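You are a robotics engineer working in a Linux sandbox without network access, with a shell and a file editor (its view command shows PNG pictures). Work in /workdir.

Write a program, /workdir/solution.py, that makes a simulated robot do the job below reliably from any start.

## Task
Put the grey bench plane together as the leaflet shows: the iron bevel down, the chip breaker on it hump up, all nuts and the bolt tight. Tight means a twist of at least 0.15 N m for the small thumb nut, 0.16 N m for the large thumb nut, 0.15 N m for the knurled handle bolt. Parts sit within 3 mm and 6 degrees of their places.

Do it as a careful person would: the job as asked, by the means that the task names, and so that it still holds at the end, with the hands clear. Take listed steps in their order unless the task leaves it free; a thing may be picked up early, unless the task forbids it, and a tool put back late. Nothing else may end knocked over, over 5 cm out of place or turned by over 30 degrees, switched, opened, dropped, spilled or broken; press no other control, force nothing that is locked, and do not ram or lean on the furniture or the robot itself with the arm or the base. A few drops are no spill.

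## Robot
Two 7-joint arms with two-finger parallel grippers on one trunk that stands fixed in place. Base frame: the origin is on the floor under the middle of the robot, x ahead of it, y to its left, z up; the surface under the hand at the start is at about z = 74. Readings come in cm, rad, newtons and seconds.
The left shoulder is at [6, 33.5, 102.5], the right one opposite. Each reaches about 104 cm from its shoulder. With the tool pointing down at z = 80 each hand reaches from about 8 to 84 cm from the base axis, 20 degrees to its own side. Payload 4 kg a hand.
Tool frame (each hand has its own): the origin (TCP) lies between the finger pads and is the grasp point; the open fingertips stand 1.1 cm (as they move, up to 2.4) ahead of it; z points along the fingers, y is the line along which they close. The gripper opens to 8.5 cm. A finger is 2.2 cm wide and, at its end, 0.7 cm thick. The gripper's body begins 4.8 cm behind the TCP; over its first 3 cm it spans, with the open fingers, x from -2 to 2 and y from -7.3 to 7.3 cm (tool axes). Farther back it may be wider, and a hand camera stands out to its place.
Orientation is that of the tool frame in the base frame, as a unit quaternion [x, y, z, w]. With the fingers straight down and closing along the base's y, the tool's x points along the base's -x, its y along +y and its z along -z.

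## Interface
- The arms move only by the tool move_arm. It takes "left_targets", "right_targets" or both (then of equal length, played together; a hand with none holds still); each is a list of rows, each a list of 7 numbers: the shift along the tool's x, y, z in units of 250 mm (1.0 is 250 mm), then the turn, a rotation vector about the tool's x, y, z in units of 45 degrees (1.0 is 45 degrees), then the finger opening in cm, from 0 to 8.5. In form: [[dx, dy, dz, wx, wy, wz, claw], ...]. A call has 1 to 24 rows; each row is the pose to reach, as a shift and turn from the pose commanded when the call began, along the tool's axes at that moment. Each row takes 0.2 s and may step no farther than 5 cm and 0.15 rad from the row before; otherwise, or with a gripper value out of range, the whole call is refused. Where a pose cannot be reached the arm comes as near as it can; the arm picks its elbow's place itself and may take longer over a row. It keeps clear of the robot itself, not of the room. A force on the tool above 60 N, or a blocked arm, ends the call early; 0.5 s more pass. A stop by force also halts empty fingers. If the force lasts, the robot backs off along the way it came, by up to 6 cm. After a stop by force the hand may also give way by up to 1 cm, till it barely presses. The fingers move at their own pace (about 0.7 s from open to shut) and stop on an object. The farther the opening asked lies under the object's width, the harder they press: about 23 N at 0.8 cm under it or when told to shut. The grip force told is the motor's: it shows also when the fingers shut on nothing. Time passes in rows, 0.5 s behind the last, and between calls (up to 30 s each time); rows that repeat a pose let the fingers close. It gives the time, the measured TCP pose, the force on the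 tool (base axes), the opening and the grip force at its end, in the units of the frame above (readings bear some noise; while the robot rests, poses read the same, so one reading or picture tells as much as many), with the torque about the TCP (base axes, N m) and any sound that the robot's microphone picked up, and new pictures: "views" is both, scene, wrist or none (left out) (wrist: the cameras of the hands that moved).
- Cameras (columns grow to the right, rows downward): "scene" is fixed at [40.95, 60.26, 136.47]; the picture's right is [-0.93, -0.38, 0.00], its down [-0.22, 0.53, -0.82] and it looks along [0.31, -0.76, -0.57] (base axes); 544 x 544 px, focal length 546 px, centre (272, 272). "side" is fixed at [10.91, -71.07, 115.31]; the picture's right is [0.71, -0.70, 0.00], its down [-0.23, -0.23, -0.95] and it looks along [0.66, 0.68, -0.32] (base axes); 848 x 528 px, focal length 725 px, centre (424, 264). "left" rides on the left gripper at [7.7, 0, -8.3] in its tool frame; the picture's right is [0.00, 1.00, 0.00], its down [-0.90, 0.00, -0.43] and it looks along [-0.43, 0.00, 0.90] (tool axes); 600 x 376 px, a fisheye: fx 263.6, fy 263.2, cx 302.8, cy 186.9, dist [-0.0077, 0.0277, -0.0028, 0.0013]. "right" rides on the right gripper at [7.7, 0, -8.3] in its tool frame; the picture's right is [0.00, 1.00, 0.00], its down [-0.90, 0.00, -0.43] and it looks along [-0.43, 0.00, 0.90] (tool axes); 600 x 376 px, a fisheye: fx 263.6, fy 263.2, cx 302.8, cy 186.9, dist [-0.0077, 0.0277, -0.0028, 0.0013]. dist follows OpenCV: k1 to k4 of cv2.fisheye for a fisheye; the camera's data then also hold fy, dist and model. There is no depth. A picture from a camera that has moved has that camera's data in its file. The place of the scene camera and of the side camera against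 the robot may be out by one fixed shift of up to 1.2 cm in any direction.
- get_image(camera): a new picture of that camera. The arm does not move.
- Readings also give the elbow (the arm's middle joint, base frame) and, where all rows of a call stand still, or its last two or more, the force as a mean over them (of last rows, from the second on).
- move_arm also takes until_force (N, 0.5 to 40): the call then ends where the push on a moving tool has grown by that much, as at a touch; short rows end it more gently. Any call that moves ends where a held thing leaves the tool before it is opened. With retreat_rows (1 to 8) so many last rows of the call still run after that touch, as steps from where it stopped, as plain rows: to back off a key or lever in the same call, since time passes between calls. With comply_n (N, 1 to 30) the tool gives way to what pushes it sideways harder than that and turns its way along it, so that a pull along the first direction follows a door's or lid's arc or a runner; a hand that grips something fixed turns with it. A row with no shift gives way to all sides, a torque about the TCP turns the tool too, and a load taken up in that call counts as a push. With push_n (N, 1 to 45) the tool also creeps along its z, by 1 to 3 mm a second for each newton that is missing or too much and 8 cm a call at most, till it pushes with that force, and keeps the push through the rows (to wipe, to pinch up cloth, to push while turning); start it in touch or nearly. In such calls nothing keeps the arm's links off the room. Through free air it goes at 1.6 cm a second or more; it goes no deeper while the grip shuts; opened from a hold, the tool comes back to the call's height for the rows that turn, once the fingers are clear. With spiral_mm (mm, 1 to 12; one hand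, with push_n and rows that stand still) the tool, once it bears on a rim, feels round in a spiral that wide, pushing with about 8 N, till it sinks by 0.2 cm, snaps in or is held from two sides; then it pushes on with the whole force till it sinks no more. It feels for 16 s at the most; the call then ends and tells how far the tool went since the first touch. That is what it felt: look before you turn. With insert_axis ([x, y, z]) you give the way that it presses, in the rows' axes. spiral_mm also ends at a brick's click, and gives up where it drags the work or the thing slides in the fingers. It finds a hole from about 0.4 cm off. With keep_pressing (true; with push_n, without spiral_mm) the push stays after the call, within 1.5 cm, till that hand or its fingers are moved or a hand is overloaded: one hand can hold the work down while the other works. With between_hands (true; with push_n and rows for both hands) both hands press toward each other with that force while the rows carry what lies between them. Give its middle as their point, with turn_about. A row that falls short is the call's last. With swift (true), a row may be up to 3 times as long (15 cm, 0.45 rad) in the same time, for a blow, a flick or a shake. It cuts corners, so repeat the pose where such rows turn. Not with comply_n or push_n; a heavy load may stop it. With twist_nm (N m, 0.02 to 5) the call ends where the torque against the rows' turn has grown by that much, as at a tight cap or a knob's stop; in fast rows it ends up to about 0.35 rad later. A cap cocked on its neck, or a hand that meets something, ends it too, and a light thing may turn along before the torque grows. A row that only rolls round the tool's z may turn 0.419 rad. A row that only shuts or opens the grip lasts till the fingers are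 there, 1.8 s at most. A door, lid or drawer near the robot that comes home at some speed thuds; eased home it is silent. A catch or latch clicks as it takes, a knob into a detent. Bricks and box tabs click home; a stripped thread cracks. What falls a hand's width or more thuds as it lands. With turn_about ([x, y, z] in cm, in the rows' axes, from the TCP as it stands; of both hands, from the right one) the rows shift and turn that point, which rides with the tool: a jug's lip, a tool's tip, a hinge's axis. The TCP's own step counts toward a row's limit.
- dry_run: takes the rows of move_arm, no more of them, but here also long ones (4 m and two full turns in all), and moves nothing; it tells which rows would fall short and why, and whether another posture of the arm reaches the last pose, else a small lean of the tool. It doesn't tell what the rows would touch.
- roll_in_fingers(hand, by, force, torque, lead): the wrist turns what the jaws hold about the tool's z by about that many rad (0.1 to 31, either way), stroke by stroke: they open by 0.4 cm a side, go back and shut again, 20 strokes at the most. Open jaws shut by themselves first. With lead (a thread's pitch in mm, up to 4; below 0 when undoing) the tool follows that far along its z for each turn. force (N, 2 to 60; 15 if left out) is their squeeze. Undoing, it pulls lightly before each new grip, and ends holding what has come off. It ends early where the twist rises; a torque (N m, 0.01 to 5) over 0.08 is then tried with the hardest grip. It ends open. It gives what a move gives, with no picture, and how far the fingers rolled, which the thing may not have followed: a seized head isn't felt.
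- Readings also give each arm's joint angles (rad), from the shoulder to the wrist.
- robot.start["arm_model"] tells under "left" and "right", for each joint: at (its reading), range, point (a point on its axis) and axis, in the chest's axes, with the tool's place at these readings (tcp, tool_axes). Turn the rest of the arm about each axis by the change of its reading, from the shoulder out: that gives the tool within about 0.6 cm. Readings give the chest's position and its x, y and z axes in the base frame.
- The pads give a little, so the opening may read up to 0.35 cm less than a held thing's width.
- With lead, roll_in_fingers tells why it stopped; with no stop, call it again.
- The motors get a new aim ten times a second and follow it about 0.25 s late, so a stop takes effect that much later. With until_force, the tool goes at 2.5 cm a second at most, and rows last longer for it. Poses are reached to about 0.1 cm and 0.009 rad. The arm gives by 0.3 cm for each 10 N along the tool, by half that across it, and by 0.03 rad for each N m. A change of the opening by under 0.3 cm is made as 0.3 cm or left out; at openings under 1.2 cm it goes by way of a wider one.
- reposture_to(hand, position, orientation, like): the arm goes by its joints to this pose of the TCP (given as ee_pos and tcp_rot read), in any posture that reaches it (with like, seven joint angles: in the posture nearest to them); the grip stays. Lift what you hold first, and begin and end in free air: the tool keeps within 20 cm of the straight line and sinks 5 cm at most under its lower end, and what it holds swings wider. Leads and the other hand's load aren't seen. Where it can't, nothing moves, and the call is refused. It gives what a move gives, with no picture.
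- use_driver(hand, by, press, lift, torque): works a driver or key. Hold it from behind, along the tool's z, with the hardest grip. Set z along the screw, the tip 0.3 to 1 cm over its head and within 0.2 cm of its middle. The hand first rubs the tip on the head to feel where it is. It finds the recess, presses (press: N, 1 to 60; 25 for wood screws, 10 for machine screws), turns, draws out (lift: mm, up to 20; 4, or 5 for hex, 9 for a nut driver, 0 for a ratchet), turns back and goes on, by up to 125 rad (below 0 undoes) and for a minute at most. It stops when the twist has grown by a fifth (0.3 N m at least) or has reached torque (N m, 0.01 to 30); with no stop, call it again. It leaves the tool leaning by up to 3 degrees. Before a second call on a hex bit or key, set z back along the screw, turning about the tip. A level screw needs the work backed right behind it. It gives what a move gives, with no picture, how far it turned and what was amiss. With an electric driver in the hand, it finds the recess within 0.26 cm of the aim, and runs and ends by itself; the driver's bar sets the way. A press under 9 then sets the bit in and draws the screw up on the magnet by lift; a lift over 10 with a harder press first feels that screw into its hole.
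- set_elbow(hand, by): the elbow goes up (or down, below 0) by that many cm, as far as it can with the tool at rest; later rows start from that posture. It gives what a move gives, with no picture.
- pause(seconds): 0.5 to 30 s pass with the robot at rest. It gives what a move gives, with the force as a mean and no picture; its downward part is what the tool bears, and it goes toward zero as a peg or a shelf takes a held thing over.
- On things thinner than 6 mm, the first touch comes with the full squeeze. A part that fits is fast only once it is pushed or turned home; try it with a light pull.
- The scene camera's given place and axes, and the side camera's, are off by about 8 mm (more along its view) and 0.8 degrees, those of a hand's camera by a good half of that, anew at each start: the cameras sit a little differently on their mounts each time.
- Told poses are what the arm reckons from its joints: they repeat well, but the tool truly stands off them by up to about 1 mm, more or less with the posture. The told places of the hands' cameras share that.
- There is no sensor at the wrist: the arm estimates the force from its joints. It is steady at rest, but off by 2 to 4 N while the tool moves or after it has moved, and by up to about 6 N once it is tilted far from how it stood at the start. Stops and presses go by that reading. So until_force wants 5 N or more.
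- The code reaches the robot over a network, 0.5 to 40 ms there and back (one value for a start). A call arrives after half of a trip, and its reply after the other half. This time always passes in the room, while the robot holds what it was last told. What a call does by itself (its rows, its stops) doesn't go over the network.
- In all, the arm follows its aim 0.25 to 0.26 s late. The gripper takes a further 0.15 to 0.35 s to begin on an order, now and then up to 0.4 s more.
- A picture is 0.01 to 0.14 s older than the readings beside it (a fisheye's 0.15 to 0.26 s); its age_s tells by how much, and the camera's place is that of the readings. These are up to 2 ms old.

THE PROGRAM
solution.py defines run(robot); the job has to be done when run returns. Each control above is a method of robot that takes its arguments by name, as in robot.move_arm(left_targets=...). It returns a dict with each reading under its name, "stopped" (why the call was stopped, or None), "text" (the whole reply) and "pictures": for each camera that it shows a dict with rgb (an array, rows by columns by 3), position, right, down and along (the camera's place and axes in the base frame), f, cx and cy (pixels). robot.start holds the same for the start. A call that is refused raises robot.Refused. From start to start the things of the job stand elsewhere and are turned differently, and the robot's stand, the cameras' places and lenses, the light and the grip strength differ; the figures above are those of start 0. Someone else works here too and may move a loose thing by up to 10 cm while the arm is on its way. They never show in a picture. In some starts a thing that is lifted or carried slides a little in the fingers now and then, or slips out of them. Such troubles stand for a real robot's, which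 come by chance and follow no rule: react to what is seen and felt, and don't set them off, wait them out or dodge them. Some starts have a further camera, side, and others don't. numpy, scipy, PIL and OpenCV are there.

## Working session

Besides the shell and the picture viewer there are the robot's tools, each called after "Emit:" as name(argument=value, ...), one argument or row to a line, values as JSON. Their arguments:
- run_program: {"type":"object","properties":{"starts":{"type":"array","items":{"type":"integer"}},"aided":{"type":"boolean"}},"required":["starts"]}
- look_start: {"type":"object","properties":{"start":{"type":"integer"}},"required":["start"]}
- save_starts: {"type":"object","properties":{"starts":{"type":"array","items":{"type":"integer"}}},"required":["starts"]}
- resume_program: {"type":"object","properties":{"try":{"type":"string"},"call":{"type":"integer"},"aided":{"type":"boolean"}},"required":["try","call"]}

Start 0 reads:
time_s: 0.0
left_ee_pos: [43.56, 14.52, 110.87]
left_tcp_rot: [0.001, 1.0, 0.0, -0.001]
left_contact_force: [0.0, 0.0, 0.0]
left_ft_torque: [0.0, 0.0, 0.0]
left_finger_gap: 8.51
left_finger_force: 0.0
left_joint angles: [-0.002, 0.316, -0.654, 1.346, 0.19, 1.545, 2.508]
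left_elbow: [18.7, 33.69, 142.6]
right_ee_pos: [44.08, -31.78, 109.35]
right_tcp_rot: [0.0, 1.0, 0.0, 0.0]
right_contact_force: [0.0, 0.0, 0.0]
right_ft_torque: [0.0, 0.0, 0.0]
right_finger_gap: 8.51
right_finger_force: 0.1
right_joint angles: [-0.883, 0.539, -1.513, 1.497, 0.539, 1.604, 2.541]
right_elbow: [18.5, -50.0, 138.9]
chest position: [-0.01, 0.01, 102.46]
chest axes: [[1.0, 0.0, 0.0], [0.0, 1.0, 0.0], [0.0, 0.0, 1.0]]
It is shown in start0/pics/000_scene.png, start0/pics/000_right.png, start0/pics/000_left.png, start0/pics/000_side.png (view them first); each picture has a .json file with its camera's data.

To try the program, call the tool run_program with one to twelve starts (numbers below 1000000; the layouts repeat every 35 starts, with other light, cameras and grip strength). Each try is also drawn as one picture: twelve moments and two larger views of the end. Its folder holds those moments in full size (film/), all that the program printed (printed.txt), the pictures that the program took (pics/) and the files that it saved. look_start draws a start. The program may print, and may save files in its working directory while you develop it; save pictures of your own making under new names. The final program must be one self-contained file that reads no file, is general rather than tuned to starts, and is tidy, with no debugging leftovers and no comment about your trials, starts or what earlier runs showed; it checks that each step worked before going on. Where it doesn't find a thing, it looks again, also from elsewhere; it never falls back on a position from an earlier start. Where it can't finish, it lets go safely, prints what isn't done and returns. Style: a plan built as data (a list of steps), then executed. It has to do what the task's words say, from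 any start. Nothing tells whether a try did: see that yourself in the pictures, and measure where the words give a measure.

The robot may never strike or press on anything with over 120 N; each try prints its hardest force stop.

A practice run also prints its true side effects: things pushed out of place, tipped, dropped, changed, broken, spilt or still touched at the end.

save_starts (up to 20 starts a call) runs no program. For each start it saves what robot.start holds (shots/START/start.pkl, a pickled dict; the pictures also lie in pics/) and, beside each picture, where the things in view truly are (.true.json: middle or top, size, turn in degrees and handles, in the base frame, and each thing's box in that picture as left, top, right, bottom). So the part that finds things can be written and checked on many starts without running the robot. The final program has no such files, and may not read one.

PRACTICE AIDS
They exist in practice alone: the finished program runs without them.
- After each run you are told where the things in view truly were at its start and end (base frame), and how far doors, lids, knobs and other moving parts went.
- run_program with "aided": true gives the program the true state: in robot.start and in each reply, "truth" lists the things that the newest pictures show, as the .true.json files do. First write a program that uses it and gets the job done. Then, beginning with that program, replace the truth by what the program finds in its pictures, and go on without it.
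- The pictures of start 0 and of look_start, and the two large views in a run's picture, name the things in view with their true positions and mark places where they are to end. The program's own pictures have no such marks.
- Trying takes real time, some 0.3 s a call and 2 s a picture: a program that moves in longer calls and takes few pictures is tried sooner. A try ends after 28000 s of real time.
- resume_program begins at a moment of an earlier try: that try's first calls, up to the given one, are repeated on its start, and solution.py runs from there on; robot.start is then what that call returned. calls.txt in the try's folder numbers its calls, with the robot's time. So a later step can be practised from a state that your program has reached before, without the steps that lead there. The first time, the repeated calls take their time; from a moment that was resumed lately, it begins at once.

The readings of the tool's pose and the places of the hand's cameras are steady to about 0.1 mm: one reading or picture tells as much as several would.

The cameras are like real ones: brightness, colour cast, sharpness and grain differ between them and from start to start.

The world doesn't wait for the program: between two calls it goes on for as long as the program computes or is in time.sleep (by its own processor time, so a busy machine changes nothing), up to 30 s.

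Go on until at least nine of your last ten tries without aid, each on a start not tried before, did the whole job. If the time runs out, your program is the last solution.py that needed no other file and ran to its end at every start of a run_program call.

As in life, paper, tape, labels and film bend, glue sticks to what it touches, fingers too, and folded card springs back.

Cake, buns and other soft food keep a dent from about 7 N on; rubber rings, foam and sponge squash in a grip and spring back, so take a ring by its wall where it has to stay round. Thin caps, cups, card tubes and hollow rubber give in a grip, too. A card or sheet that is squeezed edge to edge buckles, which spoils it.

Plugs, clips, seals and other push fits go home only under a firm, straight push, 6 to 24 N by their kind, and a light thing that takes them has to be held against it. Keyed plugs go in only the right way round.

```bash
cd /workdir; ls -laR . | head -50; cat start0/pics/*.json; nproc; free -g; python3 -V; pip list 2>/dev/null
```

```text
.:
total 16
drwxr-xr-x  4 agent agent 4096 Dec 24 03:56 .
drwxr-xr-x 22 root  root  4096 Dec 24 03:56 ..
drwxr-xr-x  2 agent agent 4096 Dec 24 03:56 pics
drwxr-xr-x  3 agent agent 4096 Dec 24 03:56 start0

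./pics:
total 8
drwxr-xr-x 2 agent agent 4096 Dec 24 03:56 .
drwxr-xr-x 4 agent agent 4096 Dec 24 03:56 ..

./start0:
total 12
drwxr-xr-x 3 agent agent 4096 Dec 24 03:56 .
drwxr-xr-x 4 agent agent 4096 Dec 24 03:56 ..
drwxr-xr-x 2 agent agent 4096 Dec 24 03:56 pics

./start0/pics:
total 1732
drwxr-xr-x 2 agent agent   4096 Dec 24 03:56 .
drwxr-xr-x 3 agent agent   4096 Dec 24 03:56 ..
-rw-r--r-- 1 agent agent    269 Jan  1  1970 000_left.json
-rw-r--r-- 1 agent agent 316526 Jan  1  1970 000_left.png
-rw-r--r-- 1 agent agent    269 Jan  1  1970 000_right.json
-rw-r--r-- 1 agent agent 371411 Jan  1  1970 000_right.png
-rw-r--r-- 1 agent agent    194 Jan  1  1970 000_scene.json
-rw-r--r-- 1 agent agent 459953 Jan  1  1970 000_scene.png
-rw-r--r-- 1 agent agent    197 Jan  1  1970 000_side.json
-rw-r--r-- 1 agent agent 591770 Jan  1  1970 000_side.png
{"position": [35.92, 14.57, 119.1], "right": [0.0024, 1.0, 0.0014], "down": [0.9042, -0.0027, 0.4272], "along": [0.4272, 0.0002, -0.9042], "f": 263.6, "cx": 302.8, "cy": 186.9, "fy": 263.2, "dist": [-0.0077, 0.0277, -0.0028, 0.0013], "model": "fisheye", "age_s": 0.234}{"position": [36.38, -31.78, 117.73], "right": [0.0012, 1.0, 0.0006], "down": [0.903, -0.0014, 0.4295], "along": [0.4295, 0.0001, -0.903], "f": 263.6, "cx": 302.8, "cy": 186.9, "fy": 263.2, "dist": [-0.0077, 0.0277, -0.0028, 0.0013], "model": "fisheye", "age_s": 0.184}{"position": [40.95, 60.26, 136.47], "right": [-0.9262, -0.377, 0.0], "down": [-0.2166, 0.532, -0.8186], "along": [0.3086, -0.7582, -0.5744], "f": 545.5, "cx": 272.0, "cy": 272.0, "age_s": 0.07}{"position": [10.91, -71.07, 115.31], "right": [0.7147, -0.6994, 0.0], "down": [-0.2265, -0.2315, -0.9461], "along": [0.6617, 0.6762, -0.3239], "f": 725.3, "cx": 424.0, "cy": 264.0, "age_s": 0.069}2
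               total        used        free      shared  buff/cache   available
Mem:               3           0           3           0           0           3
Swap:              0           0           0
Python 3.13.15
```

View /workdir/start0/pics/000_scene.png

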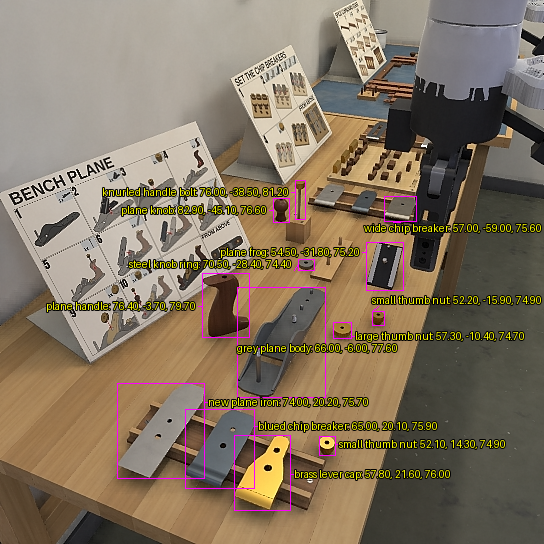

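View /workdir/start0/pics/000_right.png

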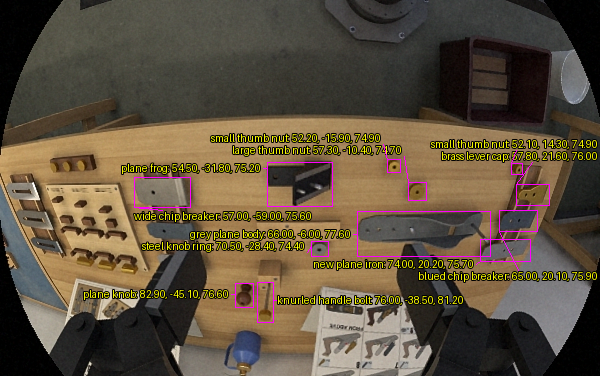

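View /workdir/start0/pics/000_left.png

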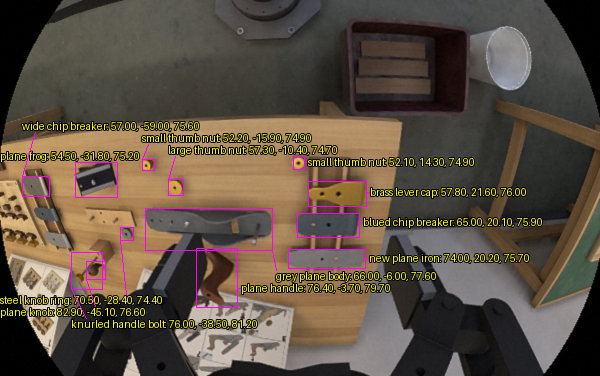

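View /workdir/start0/pics/000_side.png

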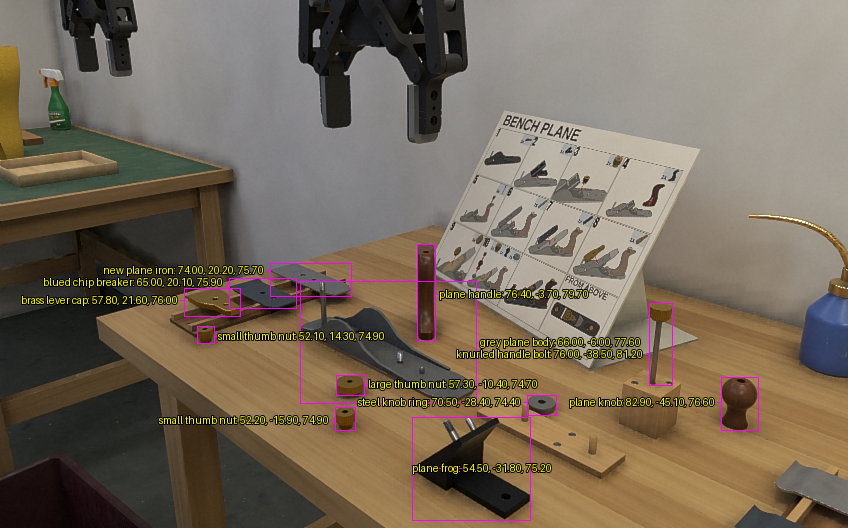

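Emit:
save_starts(
  starts=[0,1,2,3,4,5,6,7,8,9,10,11,12,13,14,15,16,17,18,19],
)

```text
shots/0: start.pkl, pics/000_scene.true.json, pics/000_right.true.json, pics/000_left.true.json, pics/000_side.true.json
shots/1: start.pkl, pics/000_scene.true.json, pics/000_right.true.json, pics/000_left.true.json, pics/000_side.true.json
shots/2: start.pkl, pics/000_scene.true.json, pics/000_right.true.json, pics/000_left.true.json, pics/000_side.true.json
shots/3: start.pkl, pics/000_scene.true.json, pics/000_right.true.json, pics/000_left.true.json, pics/000_side.true.json
shots/4: start.pkl, pics/000_scene.true.json, pics/000_right.true.json, pics/000_left.true.json, pics/000_side.true.json
shots/5: start.pkl, pics/000_scene.true.json, pics/000_right.true.json, pics/000_left.true.json, pics/000_side.true.json
shots/6: start.pkl, pics/000_scene.true.json, pics/000_right.true.json, pics/000_left.true.json, pics/000_side.true.json
shots/7: start.pkl, pics/000_scene.true.json, pics/000_right.true.json, pics/000_left.true.json, pics/000_side.true.json
shots/8: start.pkl, pics/000_scene.true.json, pics/000_right.true.json, pics/000_left.true.json, pics/000_side.true.json
shots/9: start.pkl, pics/000_scene.true.json, pics/000_right.true.json, pics/000_left.true.json, pics/000_side.true.json
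shots/10: start.pkl, pics/000_scene.true.json, pics/000_right.true.json, pics/000_left.true.json, pics/000_side.true.json
shots/11: start.pkl, pics/000_scene.true.json, pics/000_right.true.json, pics/000_left.true.json, pics/000_side.true.json
shots/12: start.pkl, pics/000_scene.true.json, pics/000_right.true.json, pics/000_left.true.json, pics/000_side.true.json
shots/13: start.pkl, pics/000_scene.true.json, pics/000_right.true.json, pics/000_left.true.json, pics/000_side.true.json
shots/14: start.pkl, pics/000_scene.true.json, pics/000_right.true.json, pics/000_left.true.json, pics/000_side.true.json
shots/15: start.pkl, pics/000_scene.true.json, pics/000_right.true.json, pics/000_left.true.json, pics/000_side.true.json
shots/16: start.pkl, pics/000_scene.true.json, pics/000_right.true.json, pics/000_left.true.json, pics/000_side.true.json
shots/17: start.pkl, pics/000_scene.true.json, pics/000_right.true.json, pics/000_left.true.json, pics/000_side.true.json
shots/18: start.pkl, pics/000_scene.true.json, pics/000_right.true.json, pics/000_left.true.json, pics/000_side.true.json
shots/19: start.pkl, pics/000_scene.true.json, pics/000_right.true.json, pics/000_left.true.json, pics/000_side.true.json
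```

Emit:
save_starts(
  starts=[20,21,22,23,24,25,26,27,28,29,30,31,32,33,34],
)

```text
shots/20: start.pkl, pics/000_scene.true.json, pics/000_right.true.json, pics/000_left.true.json, pics/000_side.true.json
shots/21: start.pkl, pics/000_scene.true.json, pics/000_right.true.json, pics/000_left.true.json, pics/000_side.true.json
shots/22: start.pkl, pics/000_scene.true.json, pics/000_right.true.json, pics/000_left.true.json, pics/000_side.true.json
shots/23: start.pkl, pics/000_scene.true.json, pics/000_right.true.json, pics/000_left.true.json, pics/000_side.true.json
shots/24: start.pkl, pics/000_scene.true.json, pics/000_right.true.json, pics/000_left.true.json, pics/000_side.true.json
shots/25: start.pkl, pics/000_scene.true.json, pics/000_right.true.json, pics/000_left.true.json, pics/000_side.true.json
shots/26: start.pkl, pics/000_scene.true.json, pics/000_right.true.json, pics/000_left.true.json, pics/000_side.true.json
shots/27: start.pkl, pics/000_scene.true.json, pics/000_right.true.json, pics/000_left.true.json, pics/000_side.true.json
shots/28: start.pkl, pics/000_scene.true.json, pics/000_right.true.json, pics/000_left.true.json, pics/000_side.true.json
shots/29: start.pkl, pics/000_scene.true.json, pics/000_right.true.json, pics/000_left.true.json, pics/000_side.true.json
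shots/30: start.pkl, pics/000_scene.true.json, pics/000_right.true.json, pics/000_left.true.json, pics/000_side.true.json
shots/31: start.pkl, pics/000_scene.true.json, pics/000_right.true.json, pics/000_left.true.json, pics/000_side.true.json
shots/32: start.pkl, pics/000_scene.true.json, pics/000_right.true.json, pics/000_left.true.json, pics/000_side.true.json
shots/33: start.pkl, pics/000_scene.true.json, pics/000_right.true.json, pics/000_left.true.json, pics/000_side.true.json
shots/34: start.pkl, pics/000_scene.true.json, pics/000_right.true.json, pics/000_left.true.json, pics/000_side.true.json
```

```bash
cd /workdir; cat shots/0/pics/000_scene.true.json; echo; ls shots/0/pics; python3 -c "
import pickle
d=pickle.load(open('shots/0/start.pkl','rb'))
for k,v in d.items():
    if k=='pictures':
        for c,p in v.items(): print(c,{a:(b if a!='rgb' else b.shape) for a,b in p.items()})
    else: print(k,repr(v))
"; python3 -c "
import numpy,scipy,cv2,PIL;print(numpy.__version__,scipy.__version__,cv2.__version__,PIL.__version__)
import importlib
for m in ['torch','sklearn','matplotlib','numba','mujoco','skimage']:
    print(m, importlib.util.find_spec(m))"; which gcc g++ cc
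```

```text
{"time_s": 0.0, "things": [{"name": "grey plane body", "centre": [66.0, -6.0, 77.6], "size": [29.6, 6.2, 7.2], "yaw": -90.0, "tilt": 0, "foot_top_z": [74.0, 81.2], "box": [237, 287, 325, 397]}, {"name": "plane frog", "centre": [54.5, -31.8, 75.2], "size": [9.0, 5.2, 10.2], "yaw": -90.0, "tilt": 45, "foot_top_z": [68.4, 82.0], "box": [366, 242, 403, 290]}, {"name": "plane handle", "centre": [76.4, -3.7, 79.7], "size": [7.6, 2.4, 11.4], "yaw": 47.0, "tilt": 0, "foot_top_z": [74.0, 85.4], "box": [202, 273, 249, 337]}, {"name": "new plane iron", "centre": [74.0, 20.2, 75.7], "size": [16.5, 5.1, 0.3], "yaw": -90.0, "tilt": 0, "foot_top_z": [75.6, 75.9], "box": [117, 383, 204, 478]}, {"name": "blued chip breaker", "centre": [65.0, 20.1, 75.9], "size": [12.2, 5.1, 0.5], "yaw": -90.0, "tilt": 0, "foot_top_z": [75.6, 76.1], "box": [185, 409, 254, 488]}, {"name": "brass lever cap", "centre": [57.8, 21.6, 76.0], "size": [10.4, 4.9, 0.9], "yaw": -90.0, "tilt": 0, "foot_top_z": [75.6, 76.5], "box": [234, 435, 290, 510]}, {"name": "steel knob ring", "centre": [70.5, -28.4, 74.4], "size": [3.2, 3.2, 0.8], "yaw": -61.0, "tilt": 0, "foot_top_z": [74.0, 74.8], "box": [298, 259, 314, 270]}, {"name": "plane knob", "centre": [82.9, -45.1, 76.6], "size": [3.5, 3.5, 5.2], "yaw": 117.0, "tilt": 0, "foot_top_z": [74.0, 79.2], "box": [273, 198, 289, 222]}, {"name": "small thumb nut", "centre": [52.1, 14.3, 74.9], "size": [2.1, 2.1, 1.8], "yaw": -97.0, "tilt": 0, "foot_top_z": [74.0, 75.8], "box": [319, 436, 335, 455]}, {"name": "knurled handle bolt", "centre": [76.0, -38.5, 81.2], "size": [2.2, 2.2, 13.2], "yaw": -90.0, "tilt": 0, "foot_top_z": [74.6, 87.8], "box": [295, 180, 305, 219]}, {"name": "large thumb nut", "centre": [57.3, -10.4, 74.7], "size": [3.2, 3.2, 1.4], "yaw": 170.0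, "tilt": 0, "foot_top_z": [74.0, 75.4], "box": [333, 322, 351, 338]}, {"name": "small thumb nut", "centre": [52.2, -15.9, 74.9], "size": [2.1, 2.1, 1.8], "yaw": -52.0, "tilt": 0, "foot_top_z": [74.0, 75.8], "box": [372, 311, 384, 325]}, {"name": "wide chip breaker", "centre": [57.0, -59.0, 75.6], "size": [11.8, 5.7, 0.5], "yaw": -90.0, "tilt": 0, "foot_top_z": [75.3, 75.8], "box": [384, 196, 416, 221]}]}
000_left.json
000_left.png
000_left.true.json
000_right.json
000_right.png
000_right.true.json
000_scene.json
000_scene.png
000_scene.true.json
000_side.json
000_side.png
000_side.true.json
stopped None
text 'time_s: 0.0\nleft_ee_pos: [43.56, 14.52, 110.87]\nleft_tcp_rot: [0.001, 1.0, 0.0, -0.001]\nleft_contact_force: [0.0, 0.0, 0.0]\nleft_ft_torque: [0.0, 0.0, 0.0]\nleft_finger_gap: 8.51\nleft_finger_force: 0.0\nleft_joint angles: [-0.002, 0.316, -0.654, 1.346, 0.19, 1.545, 2.508]\nleft_elbow: [18.7, 33.69, 142.6]\nright_ee_pos: [44.08, -31.78, 109.35]\nright_tcp_rot: [0.0, 1.0, 0.0, 0.0]\nright_contact_force: [0.0, 0.0, 0.0]\nright_ft_torque: [0.0, 0.0, 0.0]\nright_finger_gap: 8.51\nright_finger_force: 0.1\nright_joint angles: [-0.883, 0.539, -1.513, 1.497, 0.539, 1.604, 2.541]\nright_elbow: [18.5, -50.0, 138.9]\nchest position: [-0.01, 0.01, 102.46]\nchest axes: [[1.0, 0.0, 0.0], [0.0, 1.0, 0.0], [0.0, 0.0, 1.0]]'
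time_s 0.0
left_ee_pos [43.56, 14.52, 110.87]
left_tcp_rot [0.001, 1.0, 0.0, -0.001]
left_contact_force [0.0, 0.0, 0.0]
left_ft_torque [0.0, 0.0, 0.0]
left_finger_gap 8.51
left_finger_force 0.0
left_joint angles [-0.002, 0.316, -0.654, 1.346, 0.19, 1.545, 2.508]
left_elbow [18.7, 33.69, 142.6]
right_ee_pos [44.08, -31.78, 109.35]
right_tcp_rot [0.0, 1.0, 0.0, 0.0]
right_contact_force [0.0, 0.0, 0.0]
right_ft_torque [0.0, 0.0, 0.0]
right_finger_gap 8.51
right_finger_force 0.1
right_joint angles [-0.883, 0.539, -1.513, 1.497, 0.539, 1.604, 2.541]
right_elbow [18.5, -50.0, 138.9]
chest position [-0.01, 0.01, 102.46]
chest axes [[1.0, 0.0, 0.0], [0.0, 1.0, 0.0], [0.0, 0.0, 1.0]]
scene {'position': array([ 40.95,  60.26, 136.47]), 'right': array([-0.9262, -0.377 ,  0.    ]), 'down': array([-0.2166,  0.532 , -0.8186]), 'along': array([ 0.3086, -0.7582, -0.5744]), 'f': 545.5, 'cx': 272.0, 'cy': 272.0, 'age_s': 0.07, 'rgb': (544, 544, 3)}
right {'position': array([ 36.38, -31.78, 117.73]), 'right': array([1.2e-03, 1.0e+00, 6.0e-04]), 'down': array([ 0.903 , -0.0014,  0.4295]), 'along': array([ 4.295e-01,  1.000e-04, -9.030e-01]), 'f': 263.6, 'cx': 302.8, 'cy': 186.9, 'fy': 263.2, 'dist': array([-0.0077,  0.0277, -0.0028,  0.0013]), 'model': 'fisheye', 'age_s': 0.184, 'rgb': (376, 600, 3)}
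left {'position': array([ 35.92,  14.57, 119.1 ]), 'right': array([0.0024, 1.    , 0.0014]), 'down': array([ 0.9042, -0.0027,  0.4272]), 'along': array([ 4.272e-01,  2.000e-04, -9.042e-01]), 'f': 263.6, 'cx': 302.8, 'cy': 186.9, 'fy': 263.2, 'dist': array([-0.0077,  0.0277, -0.0028,  0.0013]), 'model': 'fisheye', 'age_s': 0.234, 'rgb': (376, 600, 3)}
side {'position': array([ 10.91, -71.07, 115.31]), 'right': array([ 0.7147, -0.6994,  0.    ]), 'down': array([-0.2265, -0.2315, -0.9461]), 'along': array([ 0.6617,  0.6762, -0.3239]), 'f': 725.3, 'cx': 424.0, 'cy': 264.0, 'age_s': 0.069, 'rgb': (528, 848, 3)}
arm_model {'left': {'at': [-0.00122, 0.3159, -0.65502, 1.34635, 0.18989, 1.54409, 2.50804], 'range': [[-3.05433, 3.05433], [-2.19911, 2.19911], [-3.05433, 3.05433], [0.03491, 2.53073], [-3.05433, 3.05433], [-2.04204, 2.04204], [-3.05433, 3.05433]], 'point': [[6.0, 33.0, -12.84], [6.0, 33.54, 0.0], [12.54, 34.18, 20.0], [18.7, 33.68, 40.11], [35.11, 20.82, 39.64], [43.62, 14.53, 39.33], [43.58, 14.52, 22.59]], 'axis': [[0.0, 0.0, -1.0], [-0.0012, 1.0, 0.0], [0.3107, 0.0004, 0.9505], [0.5781, 0.7937, -0.1893], [0.8048, -0.5929, -0.0286], [0.5931, 0.8051, -0.0005], [-0.0019, 0.0007, -1.0]], 'slides': [False, False, False, False, False, False, False], 'tcp': [43.56, 14.53, 8.38], 'tool_axes': [[-1.0, 0.0014, 0.0019], [0.0014, 1.0, 0.0007], [-0.0019, 0.0007, -1.0]]}, 'right': {'at': [-0.88314, 0.53931, -1.51355, 1.49714, 0.53913, 1.60396, 2.54102], 'range': [[-3.05433, 3.05433], [-2.19911, 2.19911], [-3.05433, 3.05433], [0.03491, 2.53073], [-3.05433, 3.05433], [-2.04204, 2.04204], [-3.05433, 3.05433]], 'point': [[6.0, -33.0, -12.84], [5.58, -33.34, 0.0], [11.95, -42.09, 18.05], [18.49, -50.0, 36.43], [35.36, -37.78, 37.46], [44.08, -31.78, 37.82], [44.08, -31.77, 21.08]], 'axis':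 [[0.0, 0.0, 1.0], [0.7727, 0.6347, 0.0], [-0.326, 0.3968, -0.8581], [-0.4995, 0.6983, 0.5127], [-0.8245, -0.5649, -0.0339], [-0.5652, 0.825, -0.0005], [-0.0008, 0.0001, 1.0]], 'slides': [False, False, False, False, False, False, False], 'tcp': [44.09, -31.77, 6.87], 'tool_axes': [[-1.0, -0.0001, -0.0008], [-0.0001, 1.0, -0.0001], [0.0008, -0.0001, -1.0]]}}
2.3.5 1.16.1 4.12.0 12.3.0
torch None
sklearn None
matplotlib None
numba None
skimage Nonewhich: no gcc in (/usr/local/sbin:/usr/local/bin:/usr/sbin:/usr/bin:/sbin:/bin)
which: no g++ in (/usr/local/sbin:/usr/local/bin:/usr/sbin:/usr/bin:/sbin:/bin)
which: no cc in (/usr/local/sbin:/usr/local/bin:/usr/sbin:/usr/bin:/sbin:/bin)
```

```bash
cd /workdir; cat > lay.py <<'E'
import json,pickle,glob
def truth(s):
    T={}
    for c in ['scene','right','left','side']:
        try: d=json.load(open(f'shots/{s}/pics/000_{c}.true.json'))
        except: continue
        for t in d['things']:
            T[(t['name'],tuple(t.get('centre',t.get('top',[0]))))]=t
    return list(T.values())
if __name__=='__main__':
    import collections
    by=collections.defaultdict(list)
    for s in range(35):
        for t in truth(s): by[t['name']].append((s,t))
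    for n,l in by.items():
        print('==',n,len(l), set(tuple(t['size']) for s,t in l))
        print('  '.join(f"{s}:{t['centre'][0]:.0f},{t['centre'][1]:.0f},{t['centre'][2]}/{t['yaw']:.0f}/{t['tilt']}" for s,t in l))
    for s in range(35):
        d=pickle.load(open(f'shots/{s}/start.pkl','rb'))
        print(s,d['left_ee_pos'],d['right_ee_pos'],d['left_tcp_rot'],d['chest position'],d['scene']['position'],d['scene']['rgb'].shape,d['left']['f'],d['left']['rgb'].shape)
E
python3 lay.py
```

```text
== grey plane body 35 {(29.6, 6.2, 7.2)}
0:66,-6,77.6/-90/0  1:60,-6,77.6/73/0  2:48,-4,77.6/-104/0  3:58,-3,77.6/173/0  4:61,9,77.6/-90/0  5:52,5,77.6/-101/0  6:60,-1,77.6/-178/0  7:51,17,77.6/-90/0  8:70,-4,77.6/-59/0  9:62,21,77.6/-3/0  10:69,14,77.6/-95/0  11:56,12,77.6/-91/0  12:66,7,77.6/-3/0  13:62,-5,77.6/-87/0  14:50,-3,77.6/-102/0  15:64,-10,77.6/75/0  16:60,6,77.6/-18/0  17:68,-0,77.6/179/0  18:62,3,77.6/-74/0  19:57,-5,77.6/-92/0  20:70,-2,77.6/-83/0  21:63,4,77.6/-97/0  22:63,5,77.6/-12/0  23:68,15,77.6/88/0  24:55,8,77.6/-88/0  25:55,-4,77.6/-78/0  26:65,7,77.6/-91/0  27:55,6,77.6/-95/0  28:77,12,77.6/88/0  29:51,-1,77.6/-93/0  30:72,5,77.6/-94/0  31:48,-0,77.6/-82/0  32:61,-6,77.6/-17/0  33:47,11,77.6/-179/0  34:49,20,77.6/-11/0
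== plane frog 35 {(9.0, 5.2, 10.2)}
0:54,-32,75.2/-90/45  1:40,-27,75.2/-90/45  2:40,-32,75.2/-90/45  3:50,-27,75.2/-90/45  4:50,-17,75.2/-90/45  5:44,-22,75.2/-90/45  6:44,-27,75.2/-90/45  7:50,-12,75.2/-90/45  8:50,-32,75.2/-90/45  9:44,-17,75.2/-90/45  10:50,-12,75.2/-90/45  11:44,-12,75.2/-90/45  12:50,-27,75.2/-90/45  13:50,-32,75.2/-90/45  14:40,-27,75.2/-90/45  15:50,-32,75.2/-90/45  16:50,-17,75.2/-90/45  17:54,-27,75.2/-90/45  18:54,-22,75.2/-90/45  19:44,-32,75.2/-90/45  20:44,-27,75.2/-90/45  21:50,-22,75.2/-90/45  22:50,-27,75.2/-90/45  23:40,-32,75.2/-90/45  24:44,-17,75.2/-90/45  25:44,-27,75.2/-90/45  26:54,-22,75.2/-90/45  27:44,-22,75.2/-90/45  28:50,-22,75.2/-90/45  29:44,-27,75.2/-90/45  30:50,-22,75.2/-90/45  31:40,-27,75.2/-90/45  32:50,-32,75.2/-90/45  33:40,-17,75.2/-90/45  34:40,-12,75.2/-90/45
== plane handle 35 {(7.6, 2.4, 11.4)}
0:76,-4,79.7/47/0  1:43,-12,79.7/-92/0  2:68,-33,79.7/-16/0  3:46,-15,79.7/-140/0  4:62,-30,79.7/148/0  5:66,-20,79.7/-157/0  6:74,-26,79.7/1/0  7:77,15,79.7/-112/0  8:53,6,79.7/-162/0  9:64,-8,79.7/99/0  10:70,-7,79.7/129/0  11:62,-7,79.7/3/0  12:55,-11,79.7/-175/0  13:54,5,79.7/76/0  14:53,-22,80.5/-179/0  15:48,-4,79.7/4/0  16:68,-9,79.7/157/0  17:77,-42,79.7/175/0  18:50,6,79.7/2/0  19:77,-49,79.7/-103/0  20:54,1,79.7/-140/0  21:73,-18,79.7/100/0  22:65,-8,79.7/-117/0  23:42,6,79.7/-70/0  24:63,-33,79.7/80/0  25:42,-15,79.7/60/0  26:79,8,79.7/72/0  27:43,-7,80.5/126/0  28:55,-38,79.7/-46/0  29:63,-6,79.7/-76/0  30:56,-26,79.7/-78/0  31:71,-13,79.7/6/0  32:61,-46,79.7/-69/0  33:65,11,79.7/95/0  34:44,14,77.6/-161/63
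== new plane iron 35 {(16.5, 5.1, 0.3)}
0:74,20,75.7/-90/0  1:59,25,75.7/-90/0  2:59,20,75.7/-90/0  3:69,25,75.7/-90/0  4:69,35,75.7/-90/0  5:64,30,75.7/-90/0  6:64,25,75.7/-90/0  7:69,40,75.7/-90/0  8:69,20,75.7/-90/0  9:64,35,75.7/-90/0  10:69,40,75.7/-90/0  11:64,40,75.7/-90/0  12:69,25,75.7/-90/0  13:69,20,75.7/-90/0  14:59,25,75.7/-90/0  15:69,20,75.7/-90/0  16:69,35,75.7/-90/0  17:74,25,75.7/-90/0  18:74,30,75.7/-90/0  19:64,20,75.7/-90/0  20:64,25,75.7/-90/0  21:69,30,75.7/-90/0  22:69,25,75.7/-90/0  23:59,20,75.7/-90/0  24:64,35,75.7/-90/0  25:64,25,75.7/-90/0  26:74,30,75.7/-90/0  27:64,30,75.7/-90/0  28:69,30,75.7/-90/0  29:64,25,75.7/-90/0  30:69,30,75.7/-90/0  31:59,25,75.7/-90/0  32:69,20,75.7/-90/0  33:59,35,75.7/-90/0  34:59,40,75.7/-90/0
== blued chip breaker 35 {(12.2, 5.1, 0.5)}
0:65,20,75.9/-90/0  1:50,25,75.9/-90/0  2:50,20,75.9/-90/0  3:60,25,75.9/-90/0  4:60,35,75.9/-90/0  5:55,30,75.9/-90/0  6:55,25,75.9/-90/0  7:60,40,75.9/-90/0  8:60,20,75.9/-90/0  9:55,35,75.9/-90/0  10:60,40,75.9/-90/0  11:55,40,75.9/-90/0  12:60,25,75.9/-90/0  13:60,20,75.9/-90/0  14:50,25,75.9/-90/0  15:60,20,75.9/-90/0  16:60,35,75.9/-90/0  17:65,25,75.9/-90/0  18:65,30,75.9/-90/0  19:55,20,75.9/-90/0  20:55,25,75.9/-90/0  21:60,30,75.9/-90/0  22:60,25,75.9/-90/0  23:50,20,75.9/-90/0  24:55,35,75.9/-90/0  25:55,25,75.9/-90/0  26:65,30,75.9/-90/0  27:55,30,75.9/-90/0  28:61,30,75.9/-90/0  29:55,25,75.9/-90/0  30:60,30,75.9/-90/0  31:50,25,75.9/-90/0  32:60,20,75.9/-90/0  33:50,35,75.9/-90/0  34:50,40,75.9/-90/0
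== brass lever cap 35 {(10.4, 4.9, 0.9)}
0:58,22,76.0/-90/0  1:42,27,76.0/-90/0  2:42,18,76.0/-91/0  3:53,25,76.0/-89/0  4:52,37,76.0/-95/0  5:48,30,76.0/-92/0  6:48,25,76.0/-86/0  7:51,42,76.0/-91/0  8:52,20,76.0/-87/0  9:47,33,76.0/-91/0  10:51,40,76.0/-90/0  11:46,38,76.0/-96/0  12:51,25,76.0/-90/0  13:52,20,76.0/-89/0  14:41,25,76.0/-85/0  15:53,20,76.0/-91/0  16:51,35,76.0/-90/0  17:56,25,76.0/-88/0  18:56,32,76.0/-90/0  19:46,18,76.0/-91/0  20:46,25,76.0/-95/0  21:51,30,76.0/-92/0  22:53,25,76.0/-91/0  23:42,18,76.0/-87/0  24:48,34,76.0/-89/0  25:48,26,76.0/-91/0  26:56,28,76.0/-91/0  27:46,30,76.0/-90/0  28:51,30,76.0/-90/0  29:46,25,76.0/-91/0  30:52,28,76.0/-90/4  31:41,25,76.0/-90/0  32:51,20,76.0/-90/0  33:41,35,76.0/-90/0  34:43,38,76.0/-90/4
== steel knob ring 35 {(3.2, 3.2, 0.8)}
0:70,-28,74.4/-61/0  1:35,2,74.4/-100/0  2:30,-31,74.4/87/0  3:68,-25,74.4/60/0  4:50,14,74.4/41/0  5:40,-4,74.4/-31/0  6:58,-14,74.4/143/0  7:69,20,74.4/72/0  8:51,-2,74.4/-8/0  9:57,-4,74.4/150/0  10:45,15,74.4/137/0  11:65,4,74.4/109/0  12:78,-15,74.4/-176/0  13:50,-5,74.4/34/0  14:65,-19,74.4/-113/0  15:78,-28,74.4/57/0  16:75,-16,74.4/19/0  17:75,-20,74.4/44/0  18:77,4,74.4/114/0  19:61,-46,74.4/154/0  20:57,-13,74.4/-127/0  21:72,-6,74.4/-167/0  22:59,-18,74.4/-96/0  23:36,-21,74.4/172/0  24:39,18,74.4/121/0  25:71,5,74.4/26/0  26:58,9,74.4/-93/0  27:43,-7,74.4/-102/0  28:54,10,74.4/-157/0  29:39,-10,74.4/86/0  30:58,5,74.4/149/0  31:58,-11,74.4/-89/0  32:58,5,74.4/96/0  33:56,-7,74.4/80/0  34:45,6,74.4/-82/0
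== plane knob 35 {(3.5, 3.5, 5.2)}
0:83,-45,76.6/117/0  1:68,-40,76.6/-168/0  2:65,-11,76.6/38/0  3:78,-18,76.6/-146/0  4:74,-1,76.6/-171/0  5:64,-36,76.6/167/0  6:64,-43,76.6/-98/0  7:58,-26,76.6/122/0  8:78,-27,76.6/-151/0  9:51,-23,76.6/91/0  10:79,-16,76.6/-153/0  11:60,-29,76.6/110/0  12:64,-10,76.6/14/0  13:69,-28,76.6/56/0  14:66,-3,76.6/-141/0  15:89,-28,76.6/-16/0  16:68,-32,76.6/14/0  17:86,-20,76.6/-154/0  18:74,-10,75.6/145/90  19:75,-22,76.6/120/0  20:52,-27,76.6/118/0  21:65,-22,76.6/-163/0  22:76,-44,76.6/-121/0  23:73,-35,76.6/82/0  24:40,10,76.6/135/0  25:66,-8,76.6/-32/0  26:73,-11,76.6/38/0  27:66,-36,76.6/82/0  28:75,-36,76.6/93/0  29:65,-27,76.6/158/0  30:51,-6,76.6/-66/0  31:67,-4,76.6/25/0  32:85,-37,76.6/-16/0  33:70,-27,76.6/5/0  34:75,-17,76.6/60/0
== small thumb nut 70 {(2.1, 2.1, 1.8)}
0:52,14,74.9/-97/0  0:52,-16,74.9/-52/0  1:47,-15,74.9/123/0  1:68,-30,74.9/-88/0  2:35,-9,74.9/106/0  2:48,-27,74.9/-28/0  3:73,-13,74.9/-138/0  3:62,-15,74.9/1/0  4:67,14,74.9/-99/0  4:46,-1,74.9/161/0  5:41,7,74.9/-70/0  5:61,-2,74.9/-78/0  6:39,4,74.9/-13/0  6:60,9,74.9/-166/0  7:59,-2,74.9/-20/0  7:66,11,74.9/107/0  8:72,-22,74.9/28/0  8:44,7,74.9/82/0  9:41,2,74.9/87/0  9:64,2,74.9/-29/0  10:57,30,74.9/-147/0  10:51,4,74.9/-19/0  11:65,14,74.9/32/0  11:46,23,74.9/-104/0  12:48,9,74.9/117/0  12:56,-30,74.9/100/0  13:73,-19,74.9/24/0  13:70,-4,74.9/-91/0  14:64,4,74.9/0/0  14:40,-15,74.9/178/0  15:45,14,74.9/-127/0  15:56,-32,74.9/-49/0  16:67,21,74.9/-177/0  16:54,22,74.9/46/0  17:55,-9,74.9/-111/0  17:55,8,74.9/88/0  18:51,21,74.9/-130/0  18:51,-11,74.9/61/0  19:47,-2,74.9/-52/0  19:49,-12,74.9/106/0  20:47,2,74.9/-114/0  20:60,-18,74.9/156/0  21:52,11,74.9/160/0  21:73,8,74.9/-18/0  22:73,-4,74.9/-147/0  22:44,-3,74.9/-111/0  23:56,-13,74.9/-30/0  23:50,-0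,74.9/-101/0  24:48,9,74.9/-2/0  24:47,17,74.9/-159/0  25:66,5,74.9/-139/0  25:39,-32,74.9/176/0  26:56,-4,74.9/-126/0  26:72,17,74.9/162/0  27:75,5,74.9/75/0  27:69,2,74.9/109/0  28:73,-14,74.9/158/0  28:55,-11,74.9/-164/0  29:43,14,74.9/-101/0  29:42,7,74.9/70/0  30:49,9,74.9/118/0  30:79,-12,74.9/-9/0  31:33,-20,74.9/117/0  31:54,-37,74.9/174/0  32:59,-20,74.9/143/0  32:79,-19,74.9/-118/0  33:54,18,74.9/15/0  33:35,26,74.9/-71/0  34:55,0,74.9/7/0  34:67,16,74.9/-4/0
== knurled handle bolt 35 {(2.2, 2.2, 13.2)}
0:76,-38,81.2/-90/0  1:61,-34,81.2/-90/0  2:61,-38,81.2/-90/0  3:71,-34,81.2/-90/0  4:71,-24,81.2/-90/0  5:66,-28,81.2/-90/0  6:66,-34,81.2/-90/0  7:71,-18,81.2/-90/0  8:71,-38,81.2/-90/0  9:66,-24,81.2/-90/0  10:71,-18,81.2/-90/0  11:66,-18,81.2/-90/0  12:71,-34,81.2/-90/0  13:71,-38,81.2/-90/0  14:61,-34,81.2/-90/0  15:71,-38,81.2/-90/0  16:71,-24,81.2/-90/0  17:76,-34,81.2/-90/0  18:76,-28,81.2/-90/0  19:66,-38,81.2/-90/0  20:66,-34,81.2/-90/0  21:71,-28,81.2/-90/0  22:71,-34,81.2/-90/0  23:61,-38,81.2/-90/0  24:66,-24,81.2/-90/0  25:66,-34,81.2/-90/0  26:76,-28,81.2/-90/0  27:66,-28,81.2/-90/0  28:71,-28,81.2/-90/0  29:66,-34,81.2/-90/0  30:71,-28,81.2/-90/0  31:61,-34,81.2/-90/0  32:71,-38,81.2/-90/0  33:61,-24,81.2/-90/0  34:61,-18,81.2/-90/0
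== large thumb nut 35 {(3.2, 3.2, 1.4)}
0:57,-10,74.7/170/0  1:49,35,74.7/-54/0  2:63,-2,74.7/172/0  3:64,13,74.7/8/0  4:74,11,74.7/40/0  5:58,39,74.7/14/0  6:41,-10,74.7/174/0  7:68,27,74.7/60/0  8:55,-18,74.7/61/0  9:38,29,74.7/-108/0  10:47,23,74.7/-105/0  11:66,24,74.7/136/0  12:44,29,74.7/92/0  13:74,8,74.7/-149/0  14:41,34,74.7/-94/0  15:53,-20,74.7/-37/0  16:44,37,74.7/110/0  17:64,15,74.7/-23/0  18:50,-5,74.7/-60/0  19:42,-15,74.7/-87/0  20:46,-12,74.7/20/0  21:52,-2,74.7/72/0  22:77,22,74.7/146/0  23:35,-16,74.7/-129/0  24:67,3,74.7/74/0  25:72,18,74.7/38/0  26:51,-4,74.7/-158/0  27:46,11,74.7/-25/0  28:58,-2,74.7/-46/0  29:39,-1,74.7/127/0  30:49,19,74.7/-84/0  31:34,12,74.7/-138/0  32:50,29,74.7/-34/0  33:44,3,74.7/131/0  34:69,33,74.7/-109/0
== wide chip breaker 20 {(11.8, 5.7, 0.5)}
0:57,-59,75.6/-90/0  1:42,-54,75.6/-90/0  2:42,-59,75.6/-90/0  4:52,-44,75.6/-90/0  7:52,-39,75.6/-90/0  8:52,-59,75.6/-90/0  10:52,-39,75.6/-90/0  11:47,-39,75.6/-90/0  12:52,-54,75.6/-90/0  13:52,-59,75.6/-90/0  15:52,-59,75.6/-90/0  16:52,-44,75.6/-90/0  17:57,-54,75.6/-90/0  18:57,-49,75.6/-90/0  19:47,-59,75.6/-90/0  22:52,-54,75.6/-90/0  26:57,-49,75.6/-90/0  29:47,-54,75.6/-90/0  30:52,-49,75.6/-90/0  33:42,-44,75.6/-90/0
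== plane leaflet 3 {(42.0, 19.3, 26.5)}
1:80,0,87.3/-92/0  11:86,27,87.3/-105/0  29:86,1,87.3/-71/0
== narrow chip breaker 14 {(11.8, 4.1, 0.5)}
1:51,-54,75.6/-90/0  2:51,-59,75.6/-90/0  4:61,-44,75.6/-90/0  8:61,-59,75.6/-90/0  11:56,-39,75.6/-90/0  12:61,-54,75.6/-90/0  13:61,-59,75.6/-90/0  16:61,-44,75.6/-90/0  17:66,-54,75.6/-90/0  18:66,-49,75.6/-90/0  22:61,-54,75.6/-90/0  26:66,-49,75.6/-90/0  29:56,-54,75.6/-90/0  33:51,-44,75.6/-90/0
== medium chip breaker 6 {(11.8, 5.1, 0.5)}
1:60,-54,75.6/-90/0  2:60,-59,75.6/-90/0  4:70,-44,75.6/-90/0  11:65,-39,75.6/-90/0  29:65,-54,75.6/-90/0  33:60,-44,75.6/-90/0
== oil can 1 {(18.6, 7.8, 18.6)}
2:90,-45,83.3/-70/0Traceback (most recent call last):
  File "/workdir/lay.py", line 20, in <module>
    print(s,d['left_ee_pos'],d['right_ee_pos'],d['left_tcp_rot'],d['chest position'],d['scene']['position'],d['scene']['rgb'].shape,d['left']['f'],d['left']['rgb'].shape)
                                                                                     ~^^^^^^^^^
KeyError: 'scene'
```

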